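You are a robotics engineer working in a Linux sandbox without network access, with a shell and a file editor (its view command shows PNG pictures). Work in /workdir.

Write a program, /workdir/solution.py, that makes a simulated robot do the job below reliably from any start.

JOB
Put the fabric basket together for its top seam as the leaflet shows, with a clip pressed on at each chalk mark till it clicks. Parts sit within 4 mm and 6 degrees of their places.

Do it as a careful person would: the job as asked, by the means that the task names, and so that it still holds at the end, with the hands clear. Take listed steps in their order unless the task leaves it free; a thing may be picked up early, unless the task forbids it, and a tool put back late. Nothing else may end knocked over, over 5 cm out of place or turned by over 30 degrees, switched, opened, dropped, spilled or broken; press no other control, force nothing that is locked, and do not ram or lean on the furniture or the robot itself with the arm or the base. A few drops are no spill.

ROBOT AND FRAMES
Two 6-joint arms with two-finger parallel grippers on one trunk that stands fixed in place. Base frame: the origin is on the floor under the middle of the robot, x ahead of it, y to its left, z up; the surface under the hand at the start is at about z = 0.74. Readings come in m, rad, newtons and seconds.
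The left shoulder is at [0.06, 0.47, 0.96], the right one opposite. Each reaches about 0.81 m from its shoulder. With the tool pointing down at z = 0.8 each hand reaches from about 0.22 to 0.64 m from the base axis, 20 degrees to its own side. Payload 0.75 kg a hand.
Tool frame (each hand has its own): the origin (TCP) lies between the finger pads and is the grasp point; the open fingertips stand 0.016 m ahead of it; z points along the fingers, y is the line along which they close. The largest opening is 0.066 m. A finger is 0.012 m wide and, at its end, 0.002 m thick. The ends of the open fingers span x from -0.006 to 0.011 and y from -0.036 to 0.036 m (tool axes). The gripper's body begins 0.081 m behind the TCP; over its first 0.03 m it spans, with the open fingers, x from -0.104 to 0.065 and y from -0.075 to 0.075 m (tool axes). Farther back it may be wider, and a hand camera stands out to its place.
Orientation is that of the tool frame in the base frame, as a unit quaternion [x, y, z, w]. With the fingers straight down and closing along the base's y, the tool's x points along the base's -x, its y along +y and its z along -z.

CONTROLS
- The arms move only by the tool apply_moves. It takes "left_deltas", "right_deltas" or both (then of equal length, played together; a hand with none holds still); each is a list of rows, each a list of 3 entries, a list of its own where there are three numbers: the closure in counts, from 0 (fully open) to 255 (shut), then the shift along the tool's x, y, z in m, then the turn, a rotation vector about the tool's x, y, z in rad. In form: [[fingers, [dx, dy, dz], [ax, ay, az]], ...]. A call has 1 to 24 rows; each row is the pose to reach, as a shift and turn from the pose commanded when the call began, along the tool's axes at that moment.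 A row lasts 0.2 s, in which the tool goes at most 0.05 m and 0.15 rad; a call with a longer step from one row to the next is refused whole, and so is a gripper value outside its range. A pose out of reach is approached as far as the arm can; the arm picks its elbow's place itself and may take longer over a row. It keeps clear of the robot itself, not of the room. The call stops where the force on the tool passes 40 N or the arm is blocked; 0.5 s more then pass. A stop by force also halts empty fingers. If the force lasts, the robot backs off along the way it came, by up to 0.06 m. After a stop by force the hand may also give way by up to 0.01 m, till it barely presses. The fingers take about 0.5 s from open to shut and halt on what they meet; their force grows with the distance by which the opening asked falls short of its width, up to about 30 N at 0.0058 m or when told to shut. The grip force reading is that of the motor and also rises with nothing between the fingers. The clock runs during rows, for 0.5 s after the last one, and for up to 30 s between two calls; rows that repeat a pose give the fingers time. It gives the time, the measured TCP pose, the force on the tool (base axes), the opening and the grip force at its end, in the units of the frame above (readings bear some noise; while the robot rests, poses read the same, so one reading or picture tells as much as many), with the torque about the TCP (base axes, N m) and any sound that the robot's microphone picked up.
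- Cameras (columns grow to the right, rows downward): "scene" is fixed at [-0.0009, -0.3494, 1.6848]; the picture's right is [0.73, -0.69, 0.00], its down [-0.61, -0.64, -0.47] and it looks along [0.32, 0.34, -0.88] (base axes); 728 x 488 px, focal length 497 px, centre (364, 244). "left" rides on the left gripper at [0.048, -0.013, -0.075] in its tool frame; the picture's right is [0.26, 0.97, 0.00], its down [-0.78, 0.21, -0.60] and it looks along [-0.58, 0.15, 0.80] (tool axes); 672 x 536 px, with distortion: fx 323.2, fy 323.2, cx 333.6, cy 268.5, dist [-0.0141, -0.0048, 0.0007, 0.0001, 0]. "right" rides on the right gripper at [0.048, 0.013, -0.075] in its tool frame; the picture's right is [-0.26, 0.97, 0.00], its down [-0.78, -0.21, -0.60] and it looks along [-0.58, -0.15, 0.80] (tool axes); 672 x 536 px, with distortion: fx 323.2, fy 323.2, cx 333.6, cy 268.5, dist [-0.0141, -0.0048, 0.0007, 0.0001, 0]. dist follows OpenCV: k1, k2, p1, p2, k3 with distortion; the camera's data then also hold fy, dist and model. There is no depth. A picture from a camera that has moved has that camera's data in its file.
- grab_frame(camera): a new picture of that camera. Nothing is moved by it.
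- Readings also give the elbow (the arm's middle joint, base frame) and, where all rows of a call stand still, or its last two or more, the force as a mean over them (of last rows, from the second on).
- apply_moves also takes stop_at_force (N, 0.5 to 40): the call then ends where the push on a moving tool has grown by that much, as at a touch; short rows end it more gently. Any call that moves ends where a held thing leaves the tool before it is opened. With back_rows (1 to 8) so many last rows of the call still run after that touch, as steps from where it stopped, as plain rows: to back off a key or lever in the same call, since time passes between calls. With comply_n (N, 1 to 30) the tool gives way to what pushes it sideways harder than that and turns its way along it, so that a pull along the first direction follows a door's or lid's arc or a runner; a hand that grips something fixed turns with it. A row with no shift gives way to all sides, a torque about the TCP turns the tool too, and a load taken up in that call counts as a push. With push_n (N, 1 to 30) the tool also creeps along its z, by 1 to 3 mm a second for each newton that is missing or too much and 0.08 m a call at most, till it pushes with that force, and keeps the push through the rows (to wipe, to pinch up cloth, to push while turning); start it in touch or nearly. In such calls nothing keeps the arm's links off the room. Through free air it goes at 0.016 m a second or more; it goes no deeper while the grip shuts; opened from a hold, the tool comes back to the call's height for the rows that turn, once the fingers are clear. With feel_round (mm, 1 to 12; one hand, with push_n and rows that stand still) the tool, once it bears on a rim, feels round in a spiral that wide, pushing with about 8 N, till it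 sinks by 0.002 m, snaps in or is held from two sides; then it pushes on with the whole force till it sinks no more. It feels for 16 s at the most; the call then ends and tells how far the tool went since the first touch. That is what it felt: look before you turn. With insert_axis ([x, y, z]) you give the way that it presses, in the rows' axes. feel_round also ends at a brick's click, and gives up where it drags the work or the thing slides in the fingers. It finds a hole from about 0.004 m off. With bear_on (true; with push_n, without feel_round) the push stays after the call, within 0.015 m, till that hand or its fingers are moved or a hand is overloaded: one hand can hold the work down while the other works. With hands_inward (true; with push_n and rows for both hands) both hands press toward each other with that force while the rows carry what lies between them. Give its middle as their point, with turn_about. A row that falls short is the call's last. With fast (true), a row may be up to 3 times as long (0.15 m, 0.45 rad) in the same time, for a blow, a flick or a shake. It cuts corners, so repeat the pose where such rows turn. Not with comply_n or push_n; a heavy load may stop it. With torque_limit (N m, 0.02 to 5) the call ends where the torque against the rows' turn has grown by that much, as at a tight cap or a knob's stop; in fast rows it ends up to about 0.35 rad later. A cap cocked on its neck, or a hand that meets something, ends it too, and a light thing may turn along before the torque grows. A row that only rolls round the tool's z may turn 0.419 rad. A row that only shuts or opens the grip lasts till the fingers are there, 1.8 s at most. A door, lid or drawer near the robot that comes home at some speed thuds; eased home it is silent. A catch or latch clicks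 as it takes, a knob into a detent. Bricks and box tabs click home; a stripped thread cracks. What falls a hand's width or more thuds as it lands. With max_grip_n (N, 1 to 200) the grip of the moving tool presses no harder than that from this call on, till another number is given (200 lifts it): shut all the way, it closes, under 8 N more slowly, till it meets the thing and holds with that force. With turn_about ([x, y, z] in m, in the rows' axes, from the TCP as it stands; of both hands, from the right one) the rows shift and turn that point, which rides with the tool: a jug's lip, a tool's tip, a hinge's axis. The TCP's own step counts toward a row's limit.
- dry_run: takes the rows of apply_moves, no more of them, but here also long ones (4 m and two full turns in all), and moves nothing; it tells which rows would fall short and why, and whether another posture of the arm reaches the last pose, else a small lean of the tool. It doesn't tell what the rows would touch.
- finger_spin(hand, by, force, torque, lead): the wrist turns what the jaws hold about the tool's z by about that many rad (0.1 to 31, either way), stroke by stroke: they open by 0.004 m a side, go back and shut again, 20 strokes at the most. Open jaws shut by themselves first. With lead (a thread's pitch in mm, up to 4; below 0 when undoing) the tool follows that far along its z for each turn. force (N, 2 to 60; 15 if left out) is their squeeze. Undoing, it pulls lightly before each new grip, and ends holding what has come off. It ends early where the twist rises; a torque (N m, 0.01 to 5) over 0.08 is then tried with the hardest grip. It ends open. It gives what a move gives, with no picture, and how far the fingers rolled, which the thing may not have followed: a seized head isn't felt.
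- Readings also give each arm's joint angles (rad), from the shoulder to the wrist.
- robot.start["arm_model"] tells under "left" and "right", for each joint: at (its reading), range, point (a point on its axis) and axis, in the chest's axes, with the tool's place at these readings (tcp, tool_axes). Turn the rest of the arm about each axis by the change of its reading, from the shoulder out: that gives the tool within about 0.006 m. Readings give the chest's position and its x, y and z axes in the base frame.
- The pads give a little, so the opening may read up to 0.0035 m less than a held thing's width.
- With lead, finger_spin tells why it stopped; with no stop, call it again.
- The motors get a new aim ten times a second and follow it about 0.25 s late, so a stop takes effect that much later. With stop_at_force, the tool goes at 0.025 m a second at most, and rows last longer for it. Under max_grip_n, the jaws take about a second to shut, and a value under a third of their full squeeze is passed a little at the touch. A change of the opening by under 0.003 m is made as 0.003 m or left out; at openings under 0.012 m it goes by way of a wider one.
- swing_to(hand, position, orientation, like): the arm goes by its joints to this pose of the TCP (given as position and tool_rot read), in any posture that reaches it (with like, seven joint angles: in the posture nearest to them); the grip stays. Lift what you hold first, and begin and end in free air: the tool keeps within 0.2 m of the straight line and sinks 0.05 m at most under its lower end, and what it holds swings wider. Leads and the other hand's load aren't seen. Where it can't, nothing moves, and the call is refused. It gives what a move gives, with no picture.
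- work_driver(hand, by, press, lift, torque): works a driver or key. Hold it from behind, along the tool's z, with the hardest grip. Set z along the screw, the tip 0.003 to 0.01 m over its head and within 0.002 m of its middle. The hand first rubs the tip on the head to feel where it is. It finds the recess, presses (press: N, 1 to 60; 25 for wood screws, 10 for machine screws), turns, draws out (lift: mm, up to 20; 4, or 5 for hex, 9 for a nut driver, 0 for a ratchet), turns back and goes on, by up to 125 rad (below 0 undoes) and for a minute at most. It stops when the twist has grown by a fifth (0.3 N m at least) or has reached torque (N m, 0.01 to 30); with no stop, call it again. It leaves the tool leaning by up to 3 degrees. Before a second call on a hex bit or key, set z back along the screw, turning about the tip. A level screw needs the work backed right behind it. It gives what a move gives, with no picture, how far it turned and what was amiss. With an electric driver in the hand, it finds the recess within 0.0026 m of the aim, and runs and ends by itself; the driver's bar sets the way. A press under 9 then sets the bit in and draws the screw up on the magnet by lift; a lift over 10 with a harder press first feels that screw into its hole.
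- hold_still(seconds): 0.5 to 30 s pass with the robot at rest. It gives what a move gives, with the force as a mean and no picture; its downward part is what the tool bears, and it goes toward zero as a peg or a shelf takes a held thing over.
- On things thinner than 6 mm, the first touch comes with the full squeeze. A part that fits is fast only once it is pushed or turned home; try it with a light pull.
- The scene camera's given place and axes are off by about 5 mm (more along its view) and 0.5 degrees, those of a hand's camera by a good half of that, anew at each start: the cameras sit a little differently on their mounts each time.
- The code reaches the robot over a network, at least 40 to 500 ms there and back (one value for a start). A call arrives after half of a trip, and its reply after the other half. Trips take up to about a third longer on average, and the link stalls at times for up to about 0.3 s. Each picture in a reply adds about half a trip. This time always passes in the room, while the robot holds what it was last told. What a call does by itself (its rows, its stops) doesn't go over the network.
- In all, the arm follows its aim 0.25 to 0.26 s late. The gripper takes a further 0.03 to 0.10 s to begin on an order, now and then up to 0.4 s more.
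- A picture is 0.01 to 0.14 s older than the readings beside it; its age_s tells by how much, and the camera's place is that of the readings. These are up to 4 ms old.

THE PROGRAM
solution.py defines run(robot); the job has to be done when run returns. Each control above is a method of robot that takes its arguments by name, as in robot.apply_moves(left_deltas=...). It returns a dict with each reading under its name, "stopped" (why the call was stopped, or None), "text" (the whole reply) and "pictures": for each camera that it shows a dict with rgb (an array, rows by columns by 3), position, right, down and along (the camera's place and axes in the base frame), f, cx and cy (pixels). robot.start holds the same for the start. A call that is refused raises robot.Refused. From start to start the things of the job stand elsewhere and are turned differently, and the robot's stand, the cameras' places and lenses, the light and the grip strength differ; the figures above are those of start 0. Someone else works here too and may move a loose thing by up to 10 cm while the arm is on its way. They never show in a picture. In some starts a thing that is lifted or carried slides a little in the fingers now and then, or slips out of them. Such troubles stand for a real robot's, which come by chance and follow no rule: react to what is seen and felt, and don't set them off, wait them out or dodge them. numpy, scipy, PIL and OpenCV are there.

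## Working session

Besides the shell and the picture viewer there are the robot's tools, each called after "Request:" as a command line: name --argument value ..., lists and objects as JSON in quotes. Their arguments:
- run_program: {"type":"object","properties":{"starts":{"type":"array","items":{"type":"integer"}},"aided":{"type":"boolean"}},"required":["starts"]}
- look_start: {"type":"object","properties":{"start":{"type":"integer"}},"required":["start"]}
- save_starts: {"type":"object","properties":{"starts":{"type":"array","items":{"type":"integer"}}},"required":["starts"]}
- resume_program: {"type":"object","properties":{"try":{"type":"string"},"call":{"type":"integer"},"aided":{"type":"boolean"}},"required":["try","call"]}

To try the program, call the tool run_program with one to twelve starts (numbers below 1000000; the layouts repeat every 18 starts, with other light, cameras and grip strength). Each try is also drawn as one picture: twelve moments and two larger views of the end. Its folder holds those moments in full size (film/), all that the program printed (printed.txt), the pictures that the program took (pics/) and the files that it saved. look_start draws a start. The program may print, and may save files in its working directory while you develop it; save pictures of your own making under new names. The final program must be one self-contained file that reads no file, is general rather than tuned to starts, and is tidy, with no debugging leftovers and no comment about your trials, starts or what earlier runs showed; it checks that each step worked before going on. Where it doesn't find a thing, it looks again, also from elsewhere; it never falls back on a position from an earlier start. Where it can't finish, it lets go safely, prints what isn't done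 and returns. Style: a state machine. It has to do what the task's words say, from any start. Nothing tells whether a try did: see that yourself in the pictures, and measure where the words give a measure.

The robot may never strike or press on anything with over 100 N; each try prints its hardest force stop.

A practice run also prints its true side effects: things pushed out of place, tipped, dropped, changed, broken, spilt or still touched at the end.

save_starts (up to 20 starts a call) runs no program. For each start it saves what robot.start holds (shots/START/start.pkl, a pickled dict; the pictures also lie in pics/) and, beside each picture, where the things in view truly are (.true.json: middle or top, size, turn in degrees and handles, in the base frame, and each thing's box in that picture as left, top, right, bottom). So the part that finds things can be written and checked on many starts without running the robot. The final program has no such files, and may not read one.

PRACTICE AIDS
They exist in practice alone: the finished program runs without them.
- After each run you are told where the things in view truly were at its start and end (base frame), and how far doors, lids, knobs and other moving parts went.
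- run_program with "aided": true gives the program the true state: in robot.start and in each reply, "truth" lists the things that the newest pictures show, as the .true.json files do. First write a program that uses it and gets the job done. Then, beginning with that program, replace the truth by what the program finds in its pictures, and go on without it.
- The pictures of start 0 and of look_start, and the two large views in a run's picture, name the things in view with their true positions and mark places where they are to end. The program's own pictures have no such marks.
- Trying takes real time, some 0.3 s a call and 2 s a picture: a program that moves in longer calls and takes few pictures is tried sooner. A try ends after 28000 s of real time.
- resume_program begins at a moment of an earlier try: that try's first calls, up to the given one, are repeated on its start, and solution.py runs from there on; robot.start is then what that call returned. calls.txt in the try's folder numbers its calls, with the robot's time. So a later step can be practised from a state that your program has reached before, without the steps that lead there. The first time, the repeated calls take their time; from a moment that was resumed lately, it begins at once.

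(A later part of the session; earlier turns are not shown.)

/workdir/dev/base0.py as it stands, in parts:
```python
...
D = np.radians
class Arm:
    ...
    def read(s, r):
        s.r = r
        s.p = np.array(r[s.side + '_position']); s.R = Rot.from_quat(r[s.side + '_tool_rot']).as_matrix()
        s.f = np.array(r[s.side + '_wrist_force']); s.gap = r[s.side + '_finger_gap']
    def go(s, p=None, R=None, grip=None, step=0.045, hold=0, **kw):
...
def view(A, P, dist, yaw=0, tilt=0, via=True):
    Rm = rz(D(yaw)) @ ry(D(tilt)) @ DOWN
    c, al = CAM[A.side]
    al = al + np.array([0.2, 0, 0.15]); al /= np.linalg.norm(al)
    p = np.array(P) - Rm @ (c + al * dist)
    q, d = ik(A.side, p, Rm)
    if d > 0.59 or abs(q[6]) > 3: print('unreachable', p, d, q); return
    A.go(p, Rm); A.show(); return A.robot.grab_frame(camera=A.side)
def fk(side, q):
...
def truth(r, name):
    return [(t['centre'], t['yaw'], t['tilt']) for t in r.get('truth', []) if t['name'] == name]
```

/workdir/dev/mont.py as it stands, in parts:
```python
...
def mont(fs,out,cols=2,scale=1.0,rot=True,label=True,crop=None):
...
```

View /workdir/v/a.png

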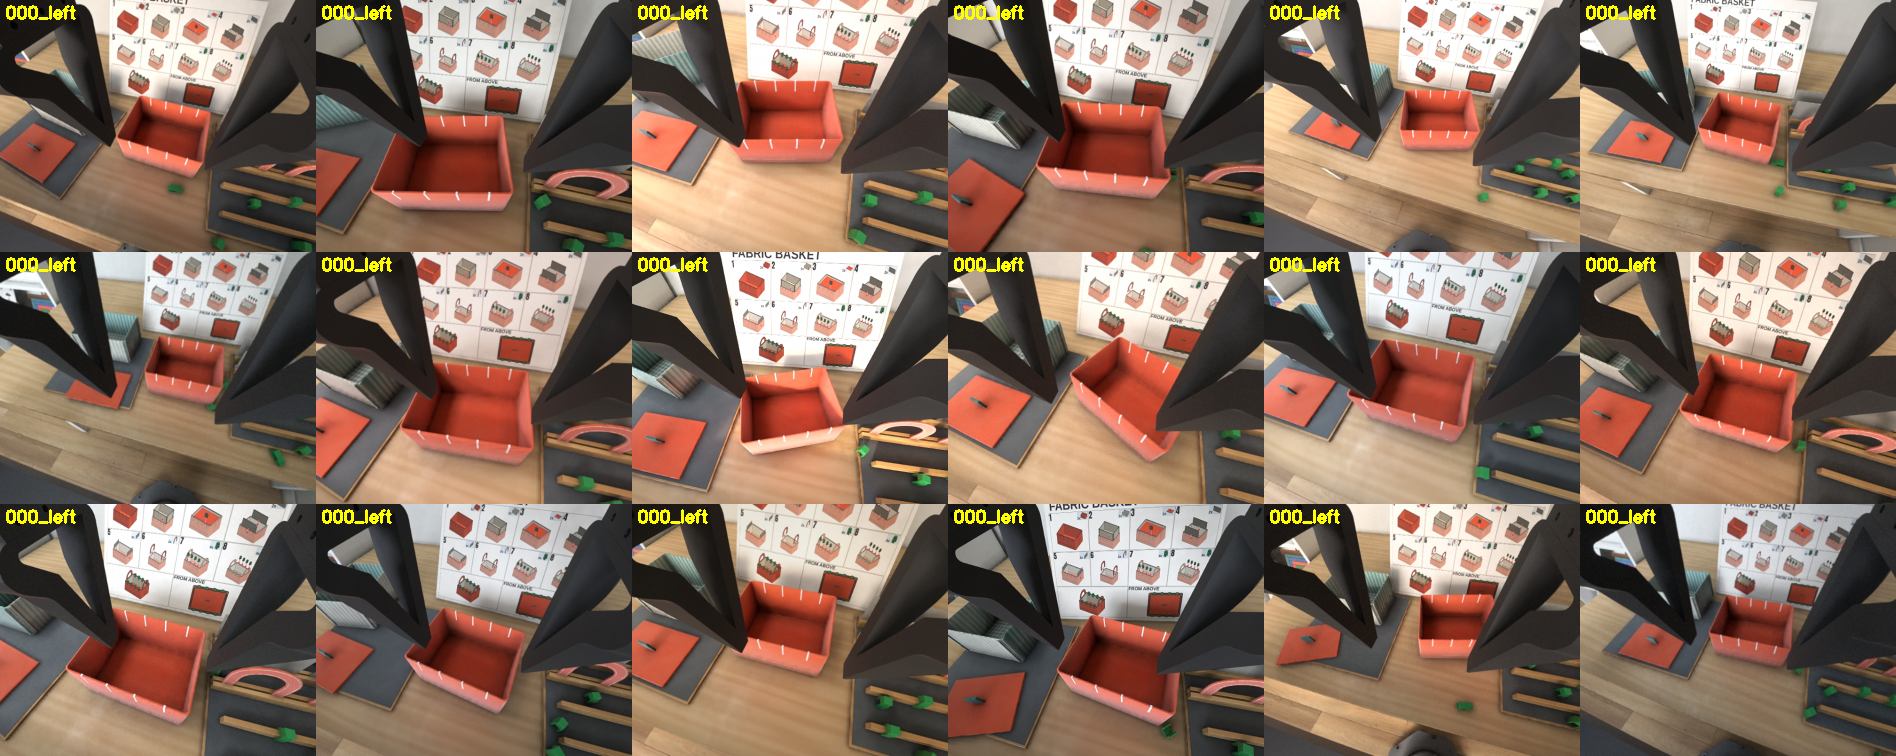

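```bash
cd /workdir; mkdir -p src; cat > src/a_geom.py <<'EOF'
import numpy as np
import cv2
from scipy.optimize import minimize
from scipy.spatial.transform import Rotation

rad = np.radians
DOWN = np.diag([-1.0, 1.0, -1.0])
UP = np.array([0.0, 0.0, 1.0])


# ---------------------------------------------------------------- geometry

def turn(vector):
    return cv2.Rodrigues(np.asarray(vector, float))[0]


def turn_of(R):
    return Rotation.from_matrix(R).as_rotvec()


def rx(a):
    return turn([a, 0, 0])


def ry(a):
    return turn([0, a, 0])


def rz(a):
    return turn([0, 0, a])


def unit(v):
    return v / (np.linalg.norm(v, axis=-1, keepdims=True) + 1e-12)


def wrap(a, period=2 * np.pi):
    return (a + period / 2) % period - period / 2


class Pose:
    """A rigid placement: position p and rotation R."""

    def __init__(self, p=(0, 0, 0), R=None):
        self.p = np.array(p, float)
        self.R = np.eye(3) if R is None else np.array(R, float)

    def __mul__(self, other):
        return Pose(self.p + self.R @ other.p, self.R @ other.R)

    def __call__(self, points):
        return np.asarray(points, float) @ self.R.T + self.p

    def inv(self):
        return Pose(-self.R.T @ self.p, self.R.T)

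    def shifted(self, *d):
        return Pose(self.p + np.ravel(d), self.R)

    def turned(self, R, about):
        """Turned by R, given in the outer axes, about an outer point."""
        return Pose(about + R @ (self.p - about), R @ self.R)

    def toward(self, other, share):
        return Pose(self.p + share * (other.p - self.p),
                    self.R @ turn(share * turn_of(self.R.T @ other.R)))

    def apart(self, other):
        return np.linalg.norm(self.p - other.p), np.linalg.norm(turn_of(self.R.T @ other.R))

    @property
    def yaw(self):
        return np.arctan2(self.R[1, 0], self.R[0, 0])

    @property
    def tilt(self):
        return np.arccos(np.clip(self.R[2, 2], -1, 1))


def flat(x, y, z, yaw=0.0):
    return Pose([x, y, z], rz(yaw))
EOF
cat > src/b_vision.py <<'EOF'


# ---------------------------------------------------------------- pictures

def ramp(x, low, high):
    return np.clip((x - low) / (high - low), 0, 1)


class Shot:
    """A picture with its camera model and soft colour classes."""

    def __init__(self, picture, camera=None):
        self.rgb = picture['rgb'].astype(np.float32)
        self.h, self.w = self.rgb.shape[:2]
        u, _, v = np.linalg.svd(np.column_stack([picture[k] for k in ('right', 'down', 'along')]))
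        self.read = Pose(picture['position'], u @ v)
        self.camera = camera or self.read
        self.f = np.array([picture['f'], picture.get('fy', picture['f'])])
        self.c = np.array([picture['cx'], picture['cy']]) - 0.5
        self.dist = np.array(picture.get('dist', np.zeros(5)), float)
        self.free = np.ones((self.h, self.w), np.float32)
        self.maps = {}

    def distort(self, x):
        k1, k2, p1, p2, k3 = self.dist
        a, b = x[..., 0], x[..., 1]
        r2 = np.minimum(a * a + b * b, 4.0)
        k = 1 + r2 * (k1 + r2 * (k2 + r2 * k3))
        return np.stack([a * k + 2 * p1 * a * b + p2 * (r2 + 2 * a * a),
                         b * k + p1 * (r2 + 2 * b * b) + 2 * p2 * a * b], -1)

    def project(self, points):
        x = (points - self.camera.p) @ self.camera.R
        return self.distort(x[..., :2] / np.maximum(x[..., 2:], 1e-3)) * self.f + self.c

    def rays(self, pixels):
        seen = (np.asarray(pixels, float) - self.c) / self.f
        x = seen.copy()
        for _ in range(4):
            x += seen - self.distort(x)
        return unit(np.concatenate([x, np.ones_like(x[..., :1])], -1) @ self.camera.R.T)

    def on_level(self, pixels, z):
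        d = self.rays(pixels)
        return self.camera.p + d * (z - self.camera.p[2]) / np.minimum(d[..., 2:], -1e-3)

    def sample(self, image, pixels):
        at = np.asarray(pixels, np.float32)
        rows = at.reshape(-1, at.shape[-2] if at.ndim > 2 else 1, 2)
        got = cv2.remap(image, rows, None, cv2.INTER_LINEAR, borderMode=cv2.BORDER_CONSTANT)
        return got.reshape(at.shape[:-1] + image.shape[2:])

    def colour(self, name):
        if name not in self.maps:
            r, g, b = cv2.split(cv2.GaussianBlur(self.rgb, (0, 0), 0.7))
            top = np.maximum(np.maximum(r, g), b) + 8
            if name == 'red':
                m = ramp((r - g) / top, 0.16, 0.3) * ramp((g - b) / np.maximum(r - b, 1), 0.5, 0.3)
            elif name == 'green':
                m = ramp((g - r) / top, 0.12, 0.3) * ramp((g - b) / top, 0.08, 0.2)
            elif name == 'teal':
                m = ramp((g - r) / top, 0.05, 0.15) * ramp((g - b) / np.maximum(g - r, 1), 0.7, 0.45) \
                    * ramp((b - g) / np.maximum(g - r, 1), 0.7, 0.4)
            elif name == 'cool':
                m = ramp((r - g) / top, 0.4, 0.0)
            elif name == 'grey':
                m = ramp((top - 8 - np.minimum(np.minimum(r, g), b)) / top, 0.35, 0.12)
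            elif name == 'light':
                m = np.log(g + 12) / 1.2
            self.maps[name] = m.astype(np.float32)
        return self.maps[name]


class Model:
    """A rigid thing made of blocks, with the outline samples that a camera may see of it."""

    def __init__(self, spacing=0.004):
        self.spacing = spacing
        self.low, self.high = np.zeros((0, 3)), np.zeros((0, 3))
        self.kind = []
        self.rows = []

    def block(self, low, high, kind, rounding=0.0, outline='xyz', margin=0.0, spacing=None):
        low, high = np.minimum(low, high) / 1000, np.maximum(low, high) / 1000
        r = rounding / 1000
        self.low, self.high = np.vstack([self.low, low]), np.vstack([self.high, high])
        self.kind.append(kind)
        for axis in ['xyz'.index(a) for a in outline]:
            i, j = (axis + 1) % 3, (axis + 2) % 3
            for si in (-1, 1):
                for sj in (-1, 1):
                    a, n1, n2 = np.zeros(3), np.zeros(3), np.zeros(3)
                    a[i] = high[i] - r if si > 0 else low[i] + r
                    a[j] = high[j] - r if sj > 0 else low[j] + r
                    b = a.copy()
                    a[axis], b[axis] = low[axis] + r + margin / 1000, high[axis] - r - margin / 1000
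                    n1[i], n2[j] = si, sj
                    self.edge(a, b, n1, n2, r, kind, spacing)
        return self

    def edge(self, a, b, n1, n2, r, kind, spacing=None):
        """An edge between faces with the normals n1 and n2, rounded with radius r about a-b."""
        n = max(1, int(round(np.linalg.norm(b - a) / (spacing or self.spacing))))
        for s in (np.arange(n) + 0.5) / n:
            self.rows.append((a + s * (b - a), unit(b - a), n1, n2, r, kind))

    def done(self):
        self.P, self.T, self.N1, self.N2, self.r, self.of = (np.array(c) for c in zip(*self.rows))
        self.kind = np.array(self.kind)
        return self

    def hit(self, origin, d):
        """Distance to, and kind of, the first block along each ray."""
        inv = 1 / np.where(np.abs(d) < 1e-9, 1e-9, d)[:, None]
        t1, t2 = (self.low - origin) * inv, (self.high - origin) * inv
        near, far = np.minimum(t1, t2).max(2), np.maximum(t1, t2).min(2)
        near = np.where((near < far) & (near > 0), near, np.inf)
        first = near.argmin(1)
        depth = near[np.arange(len(d)), first]
        return depth, np.where(np.isfinite(depth), self.kind[first], '')


# What tells the inner side of an outline from its outer side: colour class and sign.
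CONTRAST = {('red', ''): ('red', 1), ('chalk', 'red'): ('cool', 1), ('cloth', 'red'): ('cool', 1),
            ('red', 'cloth'): ('cool', -1), ('cloth', ''): (None, 0), ('green', ''): ('green', 1),
            ('card', ''): (None, 0), ('tab', 'red'): ('cool', 1)}


def outline(shot, model, pose, others=()):
    """The visible outline samples: model points, picture places, outward normals, contrasts."""
    eye = pose.inv()(shot.camera.p)
    view = unit(model.P - eye)
    keep = (view * model.N1).sum(1) * (view * model.N2).sum(1) < 0
    view, T = view[keep], model.T[keep]
    out = unit(np.cross(T, view))
    out *= np.sign((out * (model.N1 + model.N2)[keep]).sum(1))[:, None]
    P, of = model.P[keep] + model.r[keep, None] * out, model.of[keep]
    at = shot.project(pose(P))
    along = shot.project(pose(P + 0.001 * T)) - at
    normal = unit(along[:, ::-1] * [1, -1])
    normal *= np.sign((normal * (shot.project(pose(P + 0.001 * out)) - at)).sum(1))[:, None]
    depth = np.linalg.norm(P - eye, axis=1)
    keep = (shot.sample(shot.free, at) > 0.99) & (np.linalg.norm(along, axis=1) > 0.05 / depth)
    keep &= (pose(P) - shot.camera.p) @ shot.camera.R[:, 2] > 0.02
    P, of, at, normal, depth, out, r = (x[keep] for x in (P, of, at, normal, depth, out, model.r[
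        (unit(model.P - eye) * model.N1).sum(1) * (unit(model.P - eye) * model.N2).sum(1) < 0]))
    sides = []
    for offset in (-0.0003 + 0 * r, 0.0004 + 0.42 * r + 0.002 * depth):
        target = pose(P + offset[:, None] * out)
        best, kind = np.full(len(P), np.inf), np.full(len(P), '', 'U8')
        for thing, place in ((model, pose),) + tuple(others):
            t, k = thing.hit(place.inv()(shot.camera.p), unit(target - shot.camera.p) @ place.R)
            kind = np.where(t < best, k, kind)
            best = np.minimum(t, best)
        sides.append((best, kind))
    (near, inner), (_, outer) = sides
    keep = (inner == of) & (near > depth - 0.02)
    rule = [CONTRAST.get((a, b), CONTRAST.get((a, '')) if b not in (a, 'hidden') and a != 'chalk' else None)
            for a, b in zip(of, outer)]
    keep &= np.array([x is not None for x in rule], bool)
    keep &= ~((outer != '') & (sides[1][0] < depth - 0.004))
    return P[keep], at[keep], normal[keep], [x for x, k in zip(rule, keep) if k]


def find_edges(shot, at, normal, rules, reach):
    """For each sample, the offset of the best edge along its normal, and how clear that edge is."""
    step = 0.5
    s = np.arange(-reach - 3, reach + 3 + step / 2, step)
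    tangent = normal[:, ::-1] * [1, -1]
    lines = [at[:, None] + s[None, :, None] * normal[:, None] + k * tangent[:, None] for k in (-1, 0, 1)]
    rgb = sum(shot.sample(shot.rgb, x) for x in lines) / 3
    free = shot.sample(shot.free, lines[1])[:, 6:-6] > 0.99
    change = (rgb[:, 7:-5] - rgb[:, 5:-7]) / (0.5 * (rgb[:, 7:-5] + rgb[:, 5:-7]).max(2, keepdims=True) + 25)
    score = np.minimum(3 * np.linalg.norm(change, axis=2), 1.0) + 0.2 * np.linalg.norm(change, axis=2)
    for name in {r[0] for r in rules} - {None}:
        rows = np.array([r[0] == name for r in rules])
        sign = np.array([r[1] for r in rules])[rows, None]
        m = sum(shot.sample(shot.colour(name), x[rows]) for x in lines) / 3
        drop = sign * (m[:, 2:-10] + m[:, 4:-8] - m[:, 8:-4] - m[:, 10:-2]) / 2
        score[rows] = np.maximum(drop, 0) * (0.5 + 0.5 * score[rows])
    s = s[6:-6]
    best = (score * free * np.exp(-0.5 * (s / (1.2 * reach)) ** 2)).argmax(1)
    rows = np.arange(len(at))
    clear = score[rows, best] * free[rows, best] * (best > 0) * (best < len(s) - 1)
    window = rgb[rows[:, None], best[:, None] + np.arange(13)]
    across = unit(window[:, 9:12].mean(1) - window[:, 1:4].mean(1))
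    slope = np.maximum((np.diff(window, axis=1) * across[:, None]).sum(2), 0) ** 2 + 1e-6
    place = (np.arange(12) - 5.5) * step
    offset = np.zeros(len(at))
    for _ in range(3):
        weight = slope * np.exp(-0.5 * ((place - offset[:, None]) / 1.3) ** 2)
        offset = (weight * place).sum(1) / weight.sum(1)
    return s[best] + offset, clear


class Fit:
    def __init__(self, pose, share=0.0, count=0, spread=None):
        self.pose, self.share, self.count = pose, share, count
        self.spread = np.eye(6) if spread is None else spread


def fit_outline(shot, model, pose, prior, reaches=(14, 9, 5, 3, 2, 2), others=(), anchor=None):
    """Moves a model until its outline lies on the picture's edges.

    prior: how far it may plausibly lie from the anchor, along (m) and about (rad) its own axes.
    """
    anchor = anchor or pose
    stiff = 1 / np.array(prior, float) ** 2
    result = Fit(pose)
    for reach in reaches:
        P, at, normal, rules = outline(shot, model, pose, others)
        if len(P) < 8:
            return Fit(pose)
        offset, clear = find_edges(shot, at, normal, rules, reach)
        goal = at + offset[:, None] * normal
        trust = ramp(clear, 0.05, 0.4)
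        for width in np.geomspace(reach, max(0.25 * reach, 0.6), 5):
            now = shot.project(pose(P))
            miss = ((goal - now) * normal).sum(1)
            J = np.stack([((shot.project(pose(P + 1e-5 * d)) - now) * normal).sum(1) / 1e-5
                          for d in list(np.eye(3)) + [np.cross(e, P) for e in np.eye(3)]], 1)
            weight = trust / (1 + (miss / width) ** 2) ** 2 / (0.5 + width) ** 2
            off = pose.inv() * anchor
            H = J.T @ (J * weight[:, None]) + np.diag(stiff)
            x = np.linalg.solve(H, J.T @ (weight * miss) + stiff * np.r_[off.p, turn_of(off.R)])
            pose = pose * Pose(x[:3], turn(x[3:]))
        good = (np.abs(miss) < 1.2) & (trust > 0.3)
        result = Fit(pose, good.mean(), int(good.sum()), np.linalg.inv(H))
        result.debug = (now, goal, good, P, miss, normal)
    return result
EOF
cat > src/c_models.py <<'EOF'


# ---------------------------------------------------------------- the parts (mm, origin under the middle)

MARKS = (-60, -20, 20, 60)


def shell_model(marks=MARKS, mw=1.5, mh=25, mo=0.4, wall=3, rr=1.4, corner=7):
    m = Model()
    m.block((-94, -69, 0), (94, 69, 3), 'red', outline='')
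    for s in (-1, 1):
        m.block((-92, s * 70, 0), (92, s * (70 - wall), 100), 'red', rr, 'x', 5)
        m.block((s * 95, -67, 0), (s * (95 - wall), 67, 100), 'red', rr, 'y', 5)
        for x in marks:
            m.block((x - mw, s * (70 + mo), 100 - mh), (x + mw, s * (70 - wall - mo), 100 + mo), 'chalk', spacing=0.003)
        for t in (-1, 1):
            a = np.array([s * (95 - corner), t * (70 - corner), 6]) / 1000
            m.edge(a, a + [0, 0, 0.088], np.array([s, 0, 0]), np.array([0, t, 0]), corner / 1000, 'red')
    return m.done()
EOF
cat > dev/lib.py <<'EOF'
import json, glob, pickle, sys, os, time
for _f in sorted(glob.glob('/workdir/src/[a-e]_*.py')): exec(compile(open(_f).read(), _f, 'exec'))
np.set_printoptions(precision=2, suppress=True, linewidth=220)
sys.path.insert(0,'/workdir/dev')
from mont import mont
def load(f):
    p = json.load(open(f.replace('.png', '.json'))); p['rgb'] = cv2.imread(f)[:, :, ::-1].copy(); return p
def draw(shot, fit, k=2, crop=True, pad=25):
    im = cv2.resize(shot.rgb[:, :, ::-1].astype(np.uint8), None, fx=k, fy=k, interpolation=cv2.INTER_CUBIC)
    fits = fit if isinstance(fit, list) else [fit]; allp=[]
    for f in fits:
        if not hasattr(f, 'debug'): continue
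        now, goal, good = f.debug[:3]; allp.append(now)
        for a, g in zip(now, good):
            cv2.circle(im, tuple(((a + 0.5) * k * 16 - 8).astype(int).tolist()), 18, (0, 255, 0) if g else (255, 0, 255), -1, cv2.LINE_AA, 4)
    if crop and allp:
        now=np.vstack(allp); lo = np.maximum((now.min(0) - pad) * k, 0).astype(int); hi = ((now.max(0) + pad) * k).astype(int)
        im = im[lo[1]:hi[1], lo[0]:hi[0]]
    return im
def tile(ims, out='/workdir/v/a.png', cols=3, size=(620,500), rot=True):
    o=[]
    for i in ims:
        s=min(size[0]/i.shape[1],size[1]/i.shape[0]); o.append(cv2.resize(i,None,fx=s,fy=s,interpolation=cv2.INTER_AREA if s<1 else cv2.INTER_CUBIC))
    mont(o,out,cols,1.0,rot)
def things(s):
    T={}
    for c in ['scene','left','right']:
        for t in json.load(open(f'/workdir/shots/{s}/pics/000_{c}.true.json'))['things']: T[(t['name'],tuple(t['centre']))]=t
    return list(T.values())
def true_pose(t): return flat(t['centre'][0],t['centre'][1],t['foot_top_z'][0],rad(t['yaw']))
def pp(T): return f"{T.p*1000} yaw {np.degrees(T.yaw):.1f} lean {np.degrees(T.R[:2,2])}"
EOF
cat > dev/t1.py <<'EOF'
exec(open('/workdir/dev/lib.py').read())
M=shell_model(); ims=[]
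for s in range(18):
    T=true_pose([t for t in things(s) if t['name']=='basket shell'][0])
    sh=Shot(load(f'shots/{s}/pics/000_left.png'))
    t=time.time()
    f=fit_outline(sh,M,T,[.02]*3+[.05]*3,(25,20,14,9,5,3,2,2))
    E=T*f.pose.inv()   # apparent -> true
    cam=E*sh.camera
    print(s,f'{f.share:.2f}',f.count,'obj err',(f.pose.p-T.p)*1000,'rot',np.degrees(turn_of(E.R)),'cam err',(cam.p-sh.camera.p)*1000,f'{time.time()-t:.2f}s')
    ims.append(draw(sh,f))
tile(ims[:12],cols=4,size=(460,380))
EOF
python3 dev/t1.py
```

```text
0 0.74 207 obj err [11.65 13.01 -5.14] rot [-2.35  2.28  0.71] cam err [ 4.17  0.33 14.76] 0.17s
1 0.69 191 obj err [-18.44   0.35  -1.33] rot [ 1.11 -3.12 -0.61] cam err [ 0.81 -5.26 -5.65] 0.17s
2 0.63 175 obj err [11.83  5.66  6.15] rot [-2.64  3.01  1.93] cam err [6.55 2.61 6.11] 0.13s
3 0.64 176 obj err [-10.95  -6.13   3.72] rot [ 2.19 -1.45 -2.04] cam err [ 1.81 -0.78 -8.61] 0.09s
4 0.77 216 obj err [15.   -1.62  3.32] rot [-0.82  2.71  0.68] cam err [4.23 4.19 9.7 ] 0.12s
5 0.71 207 obj err [-5.84 25.17 -2.01] rot [-1.58 -0.37 -4.1 ] cam err [-0.29  3.67  1.79] 0.13s
6 0.70 198 obj err [ 12.67 -11.03  13.52] rot [-0.04  3.12  0.05] cam err [ 9.02 11.04  1.69] 0.13s
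7 0.62 170 obj err [-14.5  -10.63  -7.06] rot [ 2.49 -2.3  -0.24] cam err [ 1.67 -2.58  0.47] 0.13s
8 0.45 131 obj err [-2.32 17.12  3.43] rot [-1.88  2.05 -6.09] cam err [12.03  8.99  2.36] 0.14s
9 0.59 162 obj err [-4.91  0.88  1.59] rot [0.18 0.87 1.31] cam err [ 9.53 -5.39  0.78] 0.13s
10 0.68 188 obj err [  8.42 -12.47   3.97] rot [0.66 3.34 1.3 ] cam err [11.08  5.61  3.79] 0.13s
11 0.66 182 obj err [12.65 -4.53  1.97] rot [-1.02  2.74  3.74] cam err [6.23 1.61 5.33] 0.15s
12 0.70 178 obj err [-3.42  3.23 -3.97] rot [-0.1  -1.46  0.72] cam err [-3.79 -4.04  1.32] 0.11s
13 0.71 196 obj err [-6.48 10.02 -8.45] rot [-0.78 -1.61  0.59] cam err [-2.61 -6.79  5.29] 0.13s
14 0.59 172 obj err [10.52  7.16  1.79] rot [-2.44  3.03  0.43] cam err [ 6.64  4.92 10.48] 0.13s
15 0.71 196 obj err [-15.85 -15.96  -5.54] rot [ 3.24 -2.04 -2.27] cam err [3.5  2.09 0.42] 0.13s
16 0.48 134 obj err [17.38 -6.84  4.28] rot [0.42 2.5  0.8 ] cam err [-1.02  0.52  7.  ] 0.12s
17 0.75 211 obj err [  2.26 -14.75  -3.62] rot [-0.18  0.09  3.41] cam err [0.69 1.34 4.14] 0.15s
```

View /workdir/v/a.png

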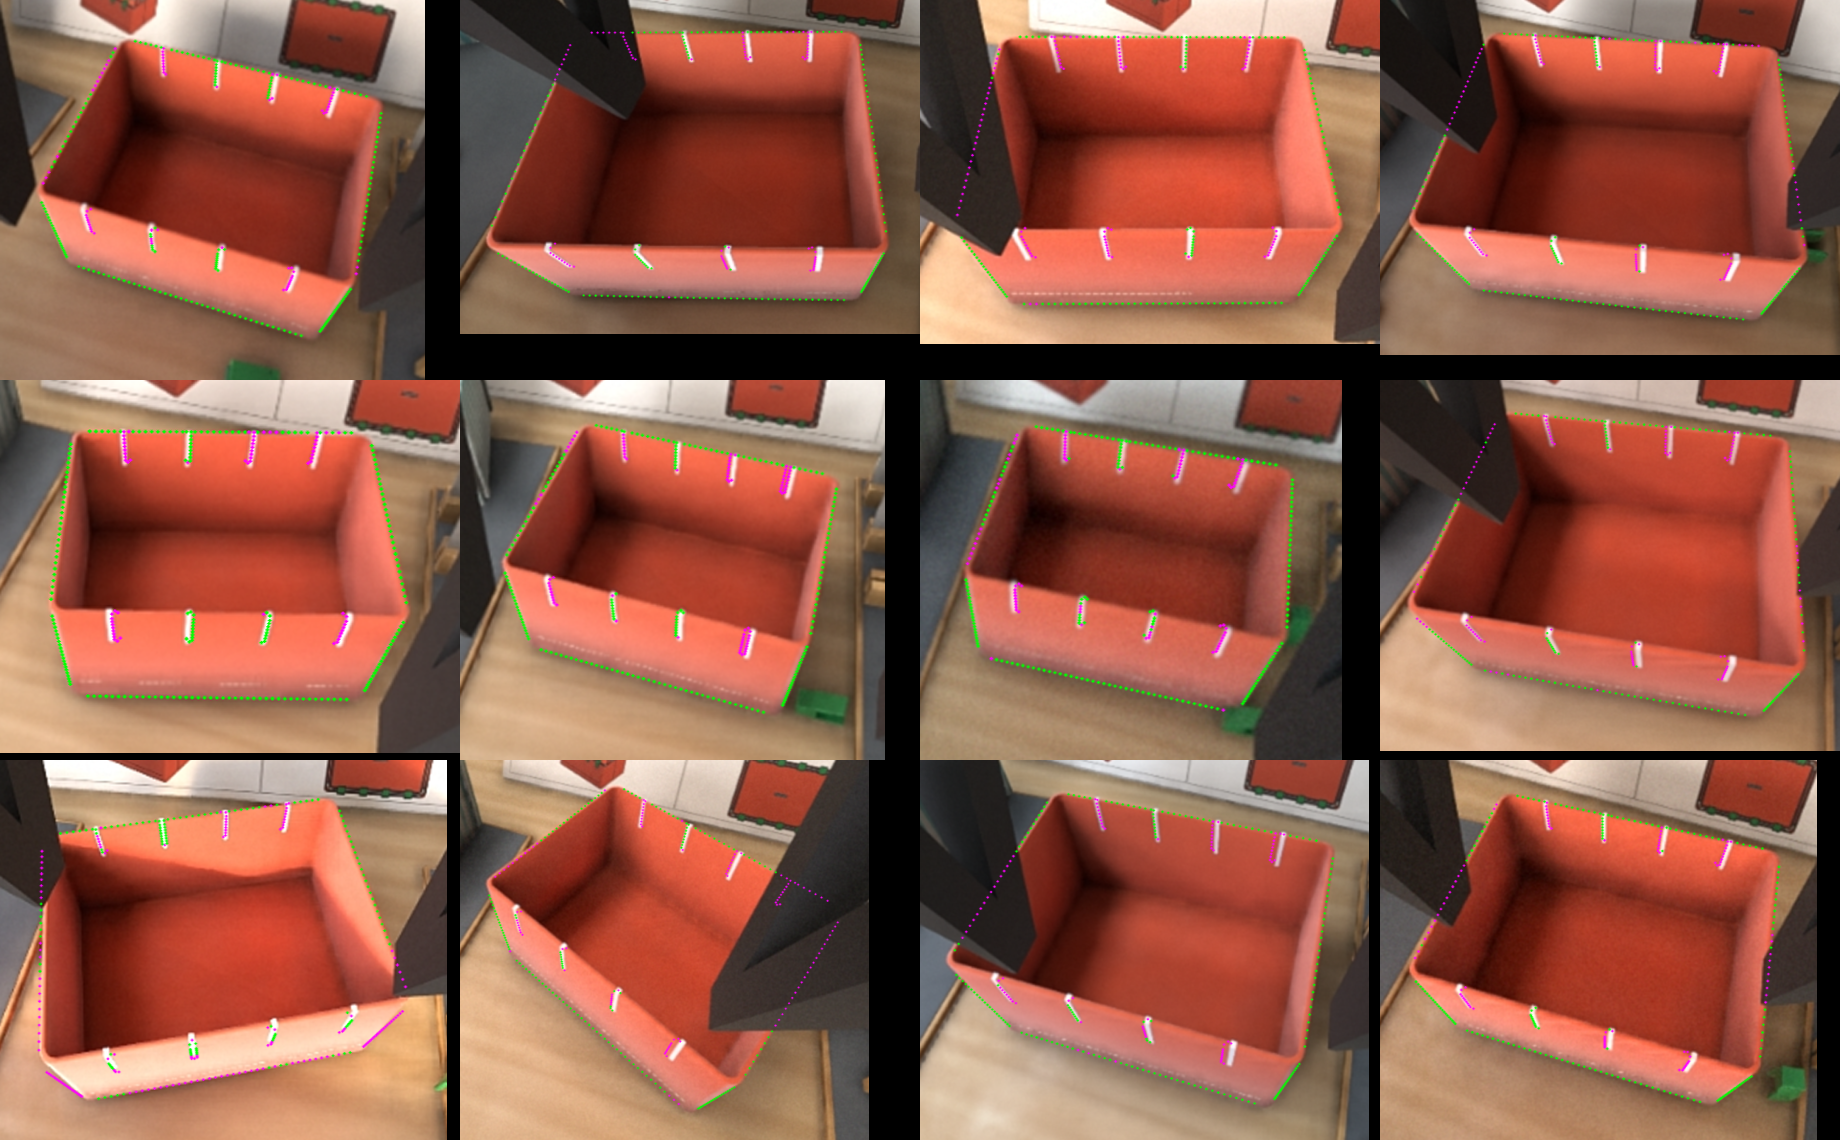

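```bash
cd /workdir; cat > dev/t2.py <<'EOF'
exec(open('/workdir/dev/lib.py').read())
ims=[]
for side in ('left','right'):
    G=[load(f'shots/{s}/pics/000_{side}.png')['rgb'].astype(np.float32) for s in range(18)]
    E=[np.linalg.norm(np.stack([cv2.Sobel(np.log(g.mean(2)+10),cv2.CV_32F,1,0),cv2.Sobel(np.log(g.mean(2)+10),cv2.CV_32F,0,1)]),axis=0) for g in G]
    m=np.clip(np.mean([np.minimum(e,1) for e in E],0)*400,0,255).astype(np.uint8)
    ims.append(cv2.cvtColor(m,cv2.COLOR_GRAY2BGR))
ims.append(cv2.imread(sorted(glob.glob('runs/006_start0/pics/*_right.png'))[-1]))
mont(ims,'v/a.png',3,0.95,False)
# camera pose in tool frame as read
for s in (0,1,2):
    st=pickle.load(open(f'shots/{s}/start.pkl','rb'))
    for side in ('left','right'):
        T=Pose(st[side+'_position'],Rotation.from_quat(st[side+'_tool_rot']).as_matrix()); C=T.inv()*Shot(st['pictures'][side]).read
        print(s,side,C.p*1000,np.round(C.R.T.ravel(),4).tolist(),st['pictures'][side]['f'],st['pictures'][side]['cx'],st['pictures'][side]['cy'])
EOF
python3 dev/t2.py
```

```text
0 left [ 48.74 -12.86 -74.25] [0.256, 0.9667, 0.0022, -0.7754, 0.2067, -0.5967, -0.5772, 0.1511, 0.8025] 323.2 333.6 268.5
0 right [ 47.66  12.39 -75.23] [-0.2576, 0.9663, 0.002, -0.7754, -0.2055, -0.5972, -0.5766, -0.1554, 0.8021] 323.2 333.6 268.5
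1 left [ 48.12 -12.99 -74.43] [0.2566, 0.9665, 0.0011, -0.7764, 0.2068, -0.5953, -0.5756, 0.1519, 0.8035] 323.2 333.6 268.5
1 right [ 47.99  13.94 -74.77] [-0.2567, 0.9665, 0.0008, -0.7763, -0.2057, -0.5959, -0.5757, -0.1536, 0.8031] 323.2 333.6 268.5
2 left [ 47.95 -11.95 -74.46] [0.2568, 0.9665, 0.0003, -0.7763, 0.2064, -0.5956, -0.5757, 0.1527, 0.8033] 323.2 333.6 268.5
2 right [ 48.73  12.24 -75.1 ] [-0.2547, 0.967, -0.0003, -0.777, -0.2048, -0.5953, -0.5757, -0.1514, 0.8035] 323.2 333.6 268.5
```

View /workdir/v/a.png

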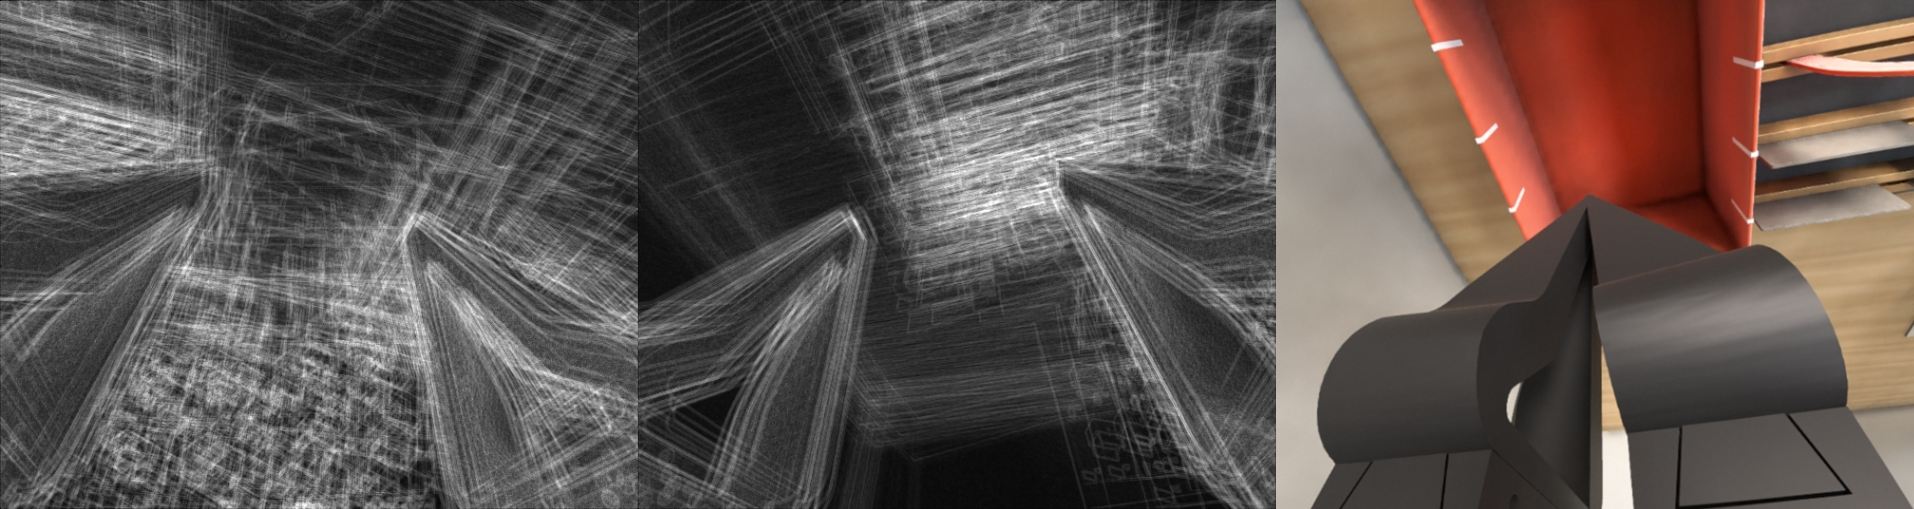

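```bash
cd /workdir; cat dev/base0.py > solution.py; cat >> solution.py <<'EOF'
def run(robot):
    L, R = Arm(robot, 'left'), Arm(robot, 'right')
    log=[]
    def rec(A,tag,r):
        if r is None: return
        log.append(dict(tag=tag,side=A.side,pic=r['pictures'][A.side],p=A.p,R=A.R,q=A.r[A.side+'_joint angles'],gap=A.gap,cp=A.cp,cR=A.cR,shell=(c,yaw)))
    (c,yaw,_),=truth(robot.start,'basket shell'); c=np.array(c)
    R.go([0.42,-0.45,1.0],DOWN)
    L.go([0.45,0.55,1.0],rz(D(30))@ry(D(15))@DOWN)
    for A in (L,R):
        for g in (0,85,170,255,0):
            A.go(grip=g,hold=3)
            if len(log)%4 or g==0 and not any(l['side']==A.side for l in log) or g: rec(A,'finger',robot.grab_frame(camera=A.side))
    L.go([0.35,0.2,1.05],DOWN)
    top=c+[0,0,0.05]
    for y,t,d in ((0,0,0.25),(-45,0,0.25),(-90,0,0.25),(-90,-20,0.3),(-135,-10,0.25),(-45,-25,0.35),(-45,-25,0.2),(0,-25,0.22),(45,-10,0.25),(-45,15,0.22),(135,25,0.22),(90,15,0.22)):
        rec(L,'shell',view(L,top,d,y,t))
    L.go([0.35,0.3,1.05],DOWN)
    for y,t,d in ((50,-20,0.35),(90,-25,0.3),(20,-25,0.3)):
        rec(R,'shell',view(R,top,d,y,t))
    Y=rz(D(yaw+90)); T=Y@ry(D(-28))@DOWN
    g=c+Y@[0,-0.0935,0.042]
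    R.go(g+[0,0,0.04],T,grip=60); R.go(g,T); R.go(grip=255,hold=2)
    R.go(R.cp+[-0.02,0,0.07],step=0.02); R.go([0.36,-0.1,0.99],step=0.02)
    R.go([0.35,-0.47,0.99],rz(D(-90))@ry(D(-28))@DOWN,step=0.03)
    R.go([0.35,-0.47,0.832],step=0.015); R.go(grip=60,hold=2); R.go(R.cp+[0,0,0.1],grip=60);R.go([0.38,-0.45,1.0],DOWN,grip=0)
    r=robot.grab_frame(camera='right'); (c,yaw,_),=truth(r,'basket shell'); c=np.array(c); print(c,yaw)
    top=c+[0,0,0.05]
    for y,t,d in ((0,0,0.25),(0,20,0.25),(0,-20,0.3),(45,0,0.25),(90,0,0.22),(90,20,0.22),(140,15,0.25),(-45,0,0.25),(-90,0,0.22),(-90,15,0.25),(-140,15,0.25),(0,0,0.35)):
        rec(R,'shell',view(R,top,d,y,t))
    pickle.dump(log,open('log.pkl','wb'))
EOF
sed -i 's/A.go(p, Rm); A.show(); return/A.go(p, Rm); return/' solution.py
```

```text
(no output)
```

Request:
run_program --starts '[0,3,10,14]' --aided true

```text
start 0: the program ran to its end; ended at 96 s after 81 calls; force stops 0; side effects: none; picture: runs/007_start0/film.png
truly, at the start (base frame, m): basket shell middle [0.435, 0.065, 0.79], turned -92.0 degrees; striped lining middle [0.47, 0.367, 0.796], turned -99.0 degrees; base pad middle [0.322, 0.39, 0.765], turned -99.0 degrees; long stiffener middle [0.523, -0.148, 0.794], turned -90.0 degrees; short stiffener middle [0.522, -0.3, 0.777], turned -90.0 degrees; basket handle middle [0.419, -0.138, 0.8], turned -90.0 degrees; long stiffener middle [0.473, -0.148, 0.794], turned -90.0 degrees; short stiffener middle [0.472, -0.3, 0.777], turned -90.0 degrees; basket handle middle [0.419, -0.282, 0.8], turned -90.0 degrees; binding clip middle [0.325, 0.012, 0.749], turned -173.0 degrees; binding clip middle [0.335, -0.157, 0.764], turned 87.0 degrees; binding clip middle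 [0.359, -0.24, 0.769], turned -90.0 degrees; binding clip middle [0.367, -0.354, 0.764], turned 47.0 degrees; binding clip middle [0.245, -0.09, 0.756], turned -21.0 degrees; binding clip middle [0.25, -0.223, 0.756], turned 94.0 degrees; binding clip middle [0.279, -0.244, 0.764], turned -5.0 degrees
truly, at the end (base frame, m): basket shell middle [0.448, -0.457, 0.79], turned -177.0 degrees; striped lining middle [0.47, 0.367, 0.796], turned -99.0 degrees; base pad middle [0.322, 0.39, 0.765], turned -99.0 degrees; long stiffener middle [0.523, -0.148, 0.794], turned -90.0 degrees; short stiffener middle [0.522, -0.3, 0.777], turned -90.0 degrees; basket handle middle [0.419, -0.138, 0.8], turned -90.0 degrees; long stiffener middle [0.473, -0.148, 0.794], turned -90.0 degrees; short stiffener middle [0.472, -0.3, 0.777], turned -90.0 degrees; basket handle middle [0.419, -0.282, 0.8], turned -90.0 degrees; binding clip middle [0.325, 0.012, 0.749], turned -173.0 degrees; binding clip middle [0.335, -0.157, 0.764], turned 87.0 degrees; binding clip middle [0.359, -0.24, 0.769], turned -90.0 degrees; binding clip middle [0.367, -0.354, 0.764], turned 47.0 degrees; binding clip middle [0.245, -0.09, 0.756], turned -21.0 degrees; binding clip middle [0.25, -0.223, 0.756], turned 94.0 degrees; binding clip middle [0.279, -0.244, 0.764], turned -5.0 degrees
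unreachable [ 0.4019 -0.001   0.9847] 0.6287022659807436 None
unreachable [0.4225 0.0508 0.9713] 0.6392174120181623 None
unreachable [0.4314 0.0953 0.9691] 0.4822358579439582 [ 0.7906  0.3267  0.      1.4966 -0.0028  0.882  -3.1351]
[ 0.448 -0.457  0.79 ] -177.0

start 3: the program ran to its end; ended at 123 s after 81 calls; force stops 0; side effects: none; picture: runs/007_start3/film.png
truly, at the start (base frame, m): basket shell middle [0.44, 0.083, 0.79], turned -84.0 degrees; striped lining middle [0.49, 0.365, 0.796], turned -94.0 degrees; base pad middle [0.301, 0.312, 0.765], turned -103.0 degrees; long stiffener middle [0.523, -0.148, 0.794], turned -90.0 degrees; short stiffener middle [0.522, -0.3, 0.777], turned -90.0 degrees; basket handle middle [0.419, -0.138, 0.8], turned -90.0 degrees; long stiffener middle [0.473, -0.148, 0.794], turned -90.0 degrees; short stiffener middle [0.472, -0.3, 0.777], turned -90.0 degrees; basket handle middle [0.419, -0.282, 0.8], turned -90.0 degrees; binding clip middle [0.433, -0.039, 0.747], turned -86.0 degrees; binding clip middle [0.376, -0.163, 0.764], turned 92.0 degrees; binding clip middle [0.359, -0.24, 0.769], turned -90.0 degrees; binding clip middle [0.393, -0.305, 0.764], turned -20.0 degrees; binding clip middle [0.296, -0.015, 0.747], turned 164.0 degrees; binding clip middle [0.325, -0.196, 0.764], turned 14.0 degrees; binding clip middle [0.279, -0.213, 0.764], turned -127.0 degrees
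truly, at the end (base frame, m): basket shell middle [0.443, -0.468, 0.79], turned 178.0 degrees; striped lining middle [0.49, 0.365, 0.796], turned -94.0 degrees; base pad middle [0.301, 0.312, 0.765], turned -103.0 degrees; long stiffener middle [0.523, -0.148, 0.794], turned -90.0 degrees; short stiffener middle [0.522, -0.3, 0.777], turned -90.0 degrees; basket handle middle [0.419, -0.138, 0.8], turned -90.0 degrees; long stiffener middle [0.473, -0.148, 0.794], turned -90.0 degrees; short stiffener middle [0.472, -0.3, 0.777], turned -90.0 degrees; basket handle middle [0.419, -0.282, 0.8], turned -90.0 degrees; binding clip middle [0.432, -0.04, 0.747], turned 96.0 degrees; binding clip middle [0.376, -0.163, 0.764], turned 92.0 degrees; binding clip middle [0.359, -0.24, 0.769], turned -90.0 degrees; binding clip middle [0.393, -0.305, 0.764], turned -20.0 degrees; binding clip middle [0.296, -0.015, 0.747], turned 164.0 degrees; binding clip middle [0.325, -0.196, 0.764], turned 14.0 degrees; binding clip middle [0.279, -0.213, 0.764], turned -127.0 degrees
unreachable [0.4069 0.017  0.9847] 0.6172124299492 None
unreachable [0.4275 0.0688 0.9713] 0.6297070328398992 None
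unreachable [0.4364 0.1133 0.9691] 0.47400159846970996 [0.7532 0.2974 0.     1.5409 0.0178 0.8672 3.1009]
[ 0.443 -0.468  0.79 ] 178.0

start 10: the program ran to its end; ended at 126 s after 79 calls; force stops 0; side effects: none; picture: runs/007_start10/film.png
truly, at the start (base frame, m): basket shell middle [0.45, 0.069, 0.79], turned -91.0 degrees; striped lining middle [0.532, 0.357, 0.796], turned -90.0 degrees; base pad middle [0.382, 0.356, 0.765], turned -90.0 degrees; long stiffener middle [0.573, -0.148, 0.794], turned -90.0 degrees; short stiffener middle [0.572, -0.3, 0.777], turned -90.0 degrees; basket handle middle [0.469, -0.138, 0.8], turned -90.0 degrees; long stiffener middle [0.523, -0.148, 0.794], turned -90.0 degrees; short stiffener middle [0.522, -0.3, 0.777], turned -90.0 degrees; basket handle middle [0.469, -0.282, 0.8], turned -90.0 degrees; binding clip middle [0.443, -0.105, 0.764], turned -166.0 degrees; binding clip middle [0.433, -0.154, 0.764], turned 112.0 degrees; binding clip middle [0.409, -0.24, 0.769], turned -90.0 degrees; binding clip middle [0.395, -0.345, 0.764], turned 13.0 degrees; binding clip middle [0.344, -0.072, 0.764], turned 3.0 degrees; binding clip middle [0.285, -0.149, 0.756], turned 101.0 degrees; binding clip middle [0.291, -0.276, 0.756], turned -72.0 degrees
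truly, at the end (base frame, m): basket shell middle [0.445, -0.461, 0.79], turned -179.0 degrees; striped lining middle [0.532, 0.357, 0.796], turned -90.0 degrees; base pad middle [0.382, 0.356, 0.765], turned -90.0 degrees; long stiffener middle [0.573, -0.148, 0.794], turned -90.0 degrees; short stiffener middle [0.572, -0.3, 0.777], turned -90.0 degrees; basket handle middle [0.469, -0.138, 0.8], turned -90.0 degrees; long stiffener middle [0.523, -0.148, 0.794], turned -90.0 degrees; short stiffener middle [0.522, -0.3, 0.777], turned -90.0 degrees; basket handle middle [0.469, -0.282, 0.8], turned -90.0 degrees; binding clip middle [0.443, -0.105, 0.764], turned -166.0 degrees; binding clip middle [0.433, -0.154, 0.764], turned 112.0 degrees; binding clip middle [0.409, -0.24, 0.769], turned -90.0 degrees; binding clip middle [0.395, -0.345, 0.764], turned 13.0 degrees; binding clip middle [0.344, -0.072, 0.764], turned 3.0 degrees; binding clip middle [0.285, -0.149, 0.756], turned 101.0 degrees; binding clip middle [0.291, -0.276, 0.756], turned -72.0 degrees
unreachable [0.4061 0.0457 0.9947] 0.595595903716656 [ 0.8865  0.7877  0.      0.5649 -0.      1.7891  0.8865]
unreachable [0.4169 0.003  0.9847] 0.6332970977132539 None
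unreachable [0.4375 0.0548 0.9713] 0.6458823959216766 None
unreachable [0.4464 0.0993 0.9691] 0.4895151251282325 [0.7607 0.3528 0.     1.4564 0.0134 0.8962 3.1109]
[ 0.445 -0.461  0.79 ] -179.0

start 14: the program ran to its end; ended at 94 s after 71 calls; force stops 0; side effects: none; picture: runs/007_start14/film.png
truly, at the start (base frame, m): basket shell middle [0.482, 0.047, 0.79], turned -90.0 degrees; striped lining middle [0.521, 0.313, 0.796], turned -92.0 degrees; base pad middle [0.371, 0.319, 0.765], turned -92.0 degrees; long stiffener middle [0.573, -0.198, 0.794], turned -90.0 degrees; short stiffener middle [0.572, -0.35, 0.777], turned -90.0 degrees; basket handle middle [0.469, -0.188, 0.8], turned -90.0 degrees; long stiffener middle [0.523, -0.198, 0.794], turned -90.0 degrees; short stiffener middle [0.522, -0.35, 0.777], turned -90.0 degrees; basket handle middle [0.469, -0.332, 0.8], turned -90.0 degrees; binding clip middle [0.392, -0.165, 0.764], turned 85.0 degrees; binding clip middle [0.409, -0.23, 0.769], turned -90.0 degrees; binding clip middle [0.409, -0.29, 0.769], turned -90.0 degrees; binding clip middle [0.492, -0.349, 0.764], turned 76.0 degrees; binding clip middle [0.349, -0.17, 0.769], turned -90.0 degrees; binding clip middle [0.325, -0.227, 0.764], turned 145.0 degrees; binding clip middle [0.292, -0.304, 0.749], turned 81.0 degrees
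truly, at the end (base frame, m): basket shell middle [0.462, -0.475, 0.818], turned 175.0 degrees; striped lining middle [0.521, 0.313, 0.796], turned -92.0 degrees; base pad middle [0.371, 0.319, 0.765], turned -92.0 degrees; long stiffener middle [0.573, -0.198, 0.794], turned -90.0 degrees; short stiffener middle [0.573, -0.35, 0.777], turned -90.0 degrees; basket handle middle [0.469, -0.188, 0.8], turned -90.0 degrees; long stiffener middle [0.523, -0.198, 0.794], turned -90.0 degrees; short stiffener middle [0.523, -0.35, 0.777], turned -90.0 degrees; basket handle middle [0.469, -0.332, 0.8], turned -90.0 degrees; binding clip middle [0.392, -0.165, 0.764], turned 85.0 degrees; binding clip middle [0.409, -0.23, 0.769], turned -90.0 degrees; binding clip middle [0.409, -0.29, 0.769], turned -90.0 degrees; binding clip middle [0.492, -0.349, 0.764], turned 76.0 degrees; binding clip middle [0.349, -0.17, 0.769], turned -90.0 degrees; binding clip middle [0.325, -0.227, 0.764], turned 145.0 degrees; binding clip middle [0.292, -0.304, 0.749], turned 81.0 degrees
unreachable [0.4381 0.0237 0.9947] 0.6301290634714752 None
unreachable [0.4345 0.0616 0.9947] 0.6016792239260982 [0.8287 0.8581 0.     0.4313 0.     1.8522 0.0433]
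unreachable [0.4587 0.0909 0.9947] 0.5980474858356939 [ 0.7602  0.8128  0.      0.5177 -0.      1.8111 -0.8106]
unreachable [0.5151 0.113  0.9847] 0.6241616720741708 None
unreachable [ 0.4489 -0.019   0.9847] 0.6674373175116801 None
unreachable [0.4695 0.0328 0.9713] 0.6819424079510212 None
unreachable [0.4784 0.0773 0.9691] 0.5251001566591535 [0.7482 0.4876 0.     1.2407 0.019  0.9773 3.0973]
unreachable [0.5009 0.0482 0.9713] 0.6108117726231059 None
[ 0.462 -0.475  0.818] 175.0
```

```bash
cd /workdir; python3 - <<'EOF'
exec(open('/workdir/dev/lib.py').read())
log=pickle.load(open('runs/007_start0/log.pkl','rb'))
F=[l for l in log if l['tag']=='finger']
print([(l['side'],l['gap']) for l in F])
for l in log[::4]:
    C=Pose(l['p'],l['R']).inv()*Shot(l['pic']).read
    print(l['side'],C.p*1000,np.degrees(turn_of(C.R)))
ims=[np.clip((l['pic']['rgb'][:,:,::-1]/255.)**0.6*255,0,255).astype(np.uint8) for l in F if l['side']=='right'][:4]
for i in ims:
    for x in range(0,672,50): cv2.line(i,(x,0),(x,6),(0,0,255)); 
    for x in range(0,536,50): cv2.line(i,(0,x),(6,x),(0,0,255)); 
mont(ims,'v/a.png',2,1.0,False)
EOF
```

```text
[('left', 0.066), ('left', 0.044), ('left', 0.022), ('left', 0.0), ('right', 0.066), ('right', 0.044), ('right', 0.022), ('right', 0.0)]
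left [ 48.76 -12.55 -74.18] [-31.13 -23.97  72.46]
right [ 48.2   11.61 -75.35] [-25.74 -33.37 100.77]
left [ 48.67 -12.85 -74.69] [-31.12 -24.17  72.38]
left [ 48.01 -12.99 -74.07] [-31.22 -23.96  72.55]
left [ 48.86 -12.07 -74.52] [-31.   -23.82  72.52]
right [ 47.26  11.84 -75.06] [-25.76 -33.42 100.86]
right [ 49.03  12.53 -75.18] [-25.67 -33.4  100.73]
right [ 49.25  13.39 -74.81] [-25.47 -33.34 100.82]
```

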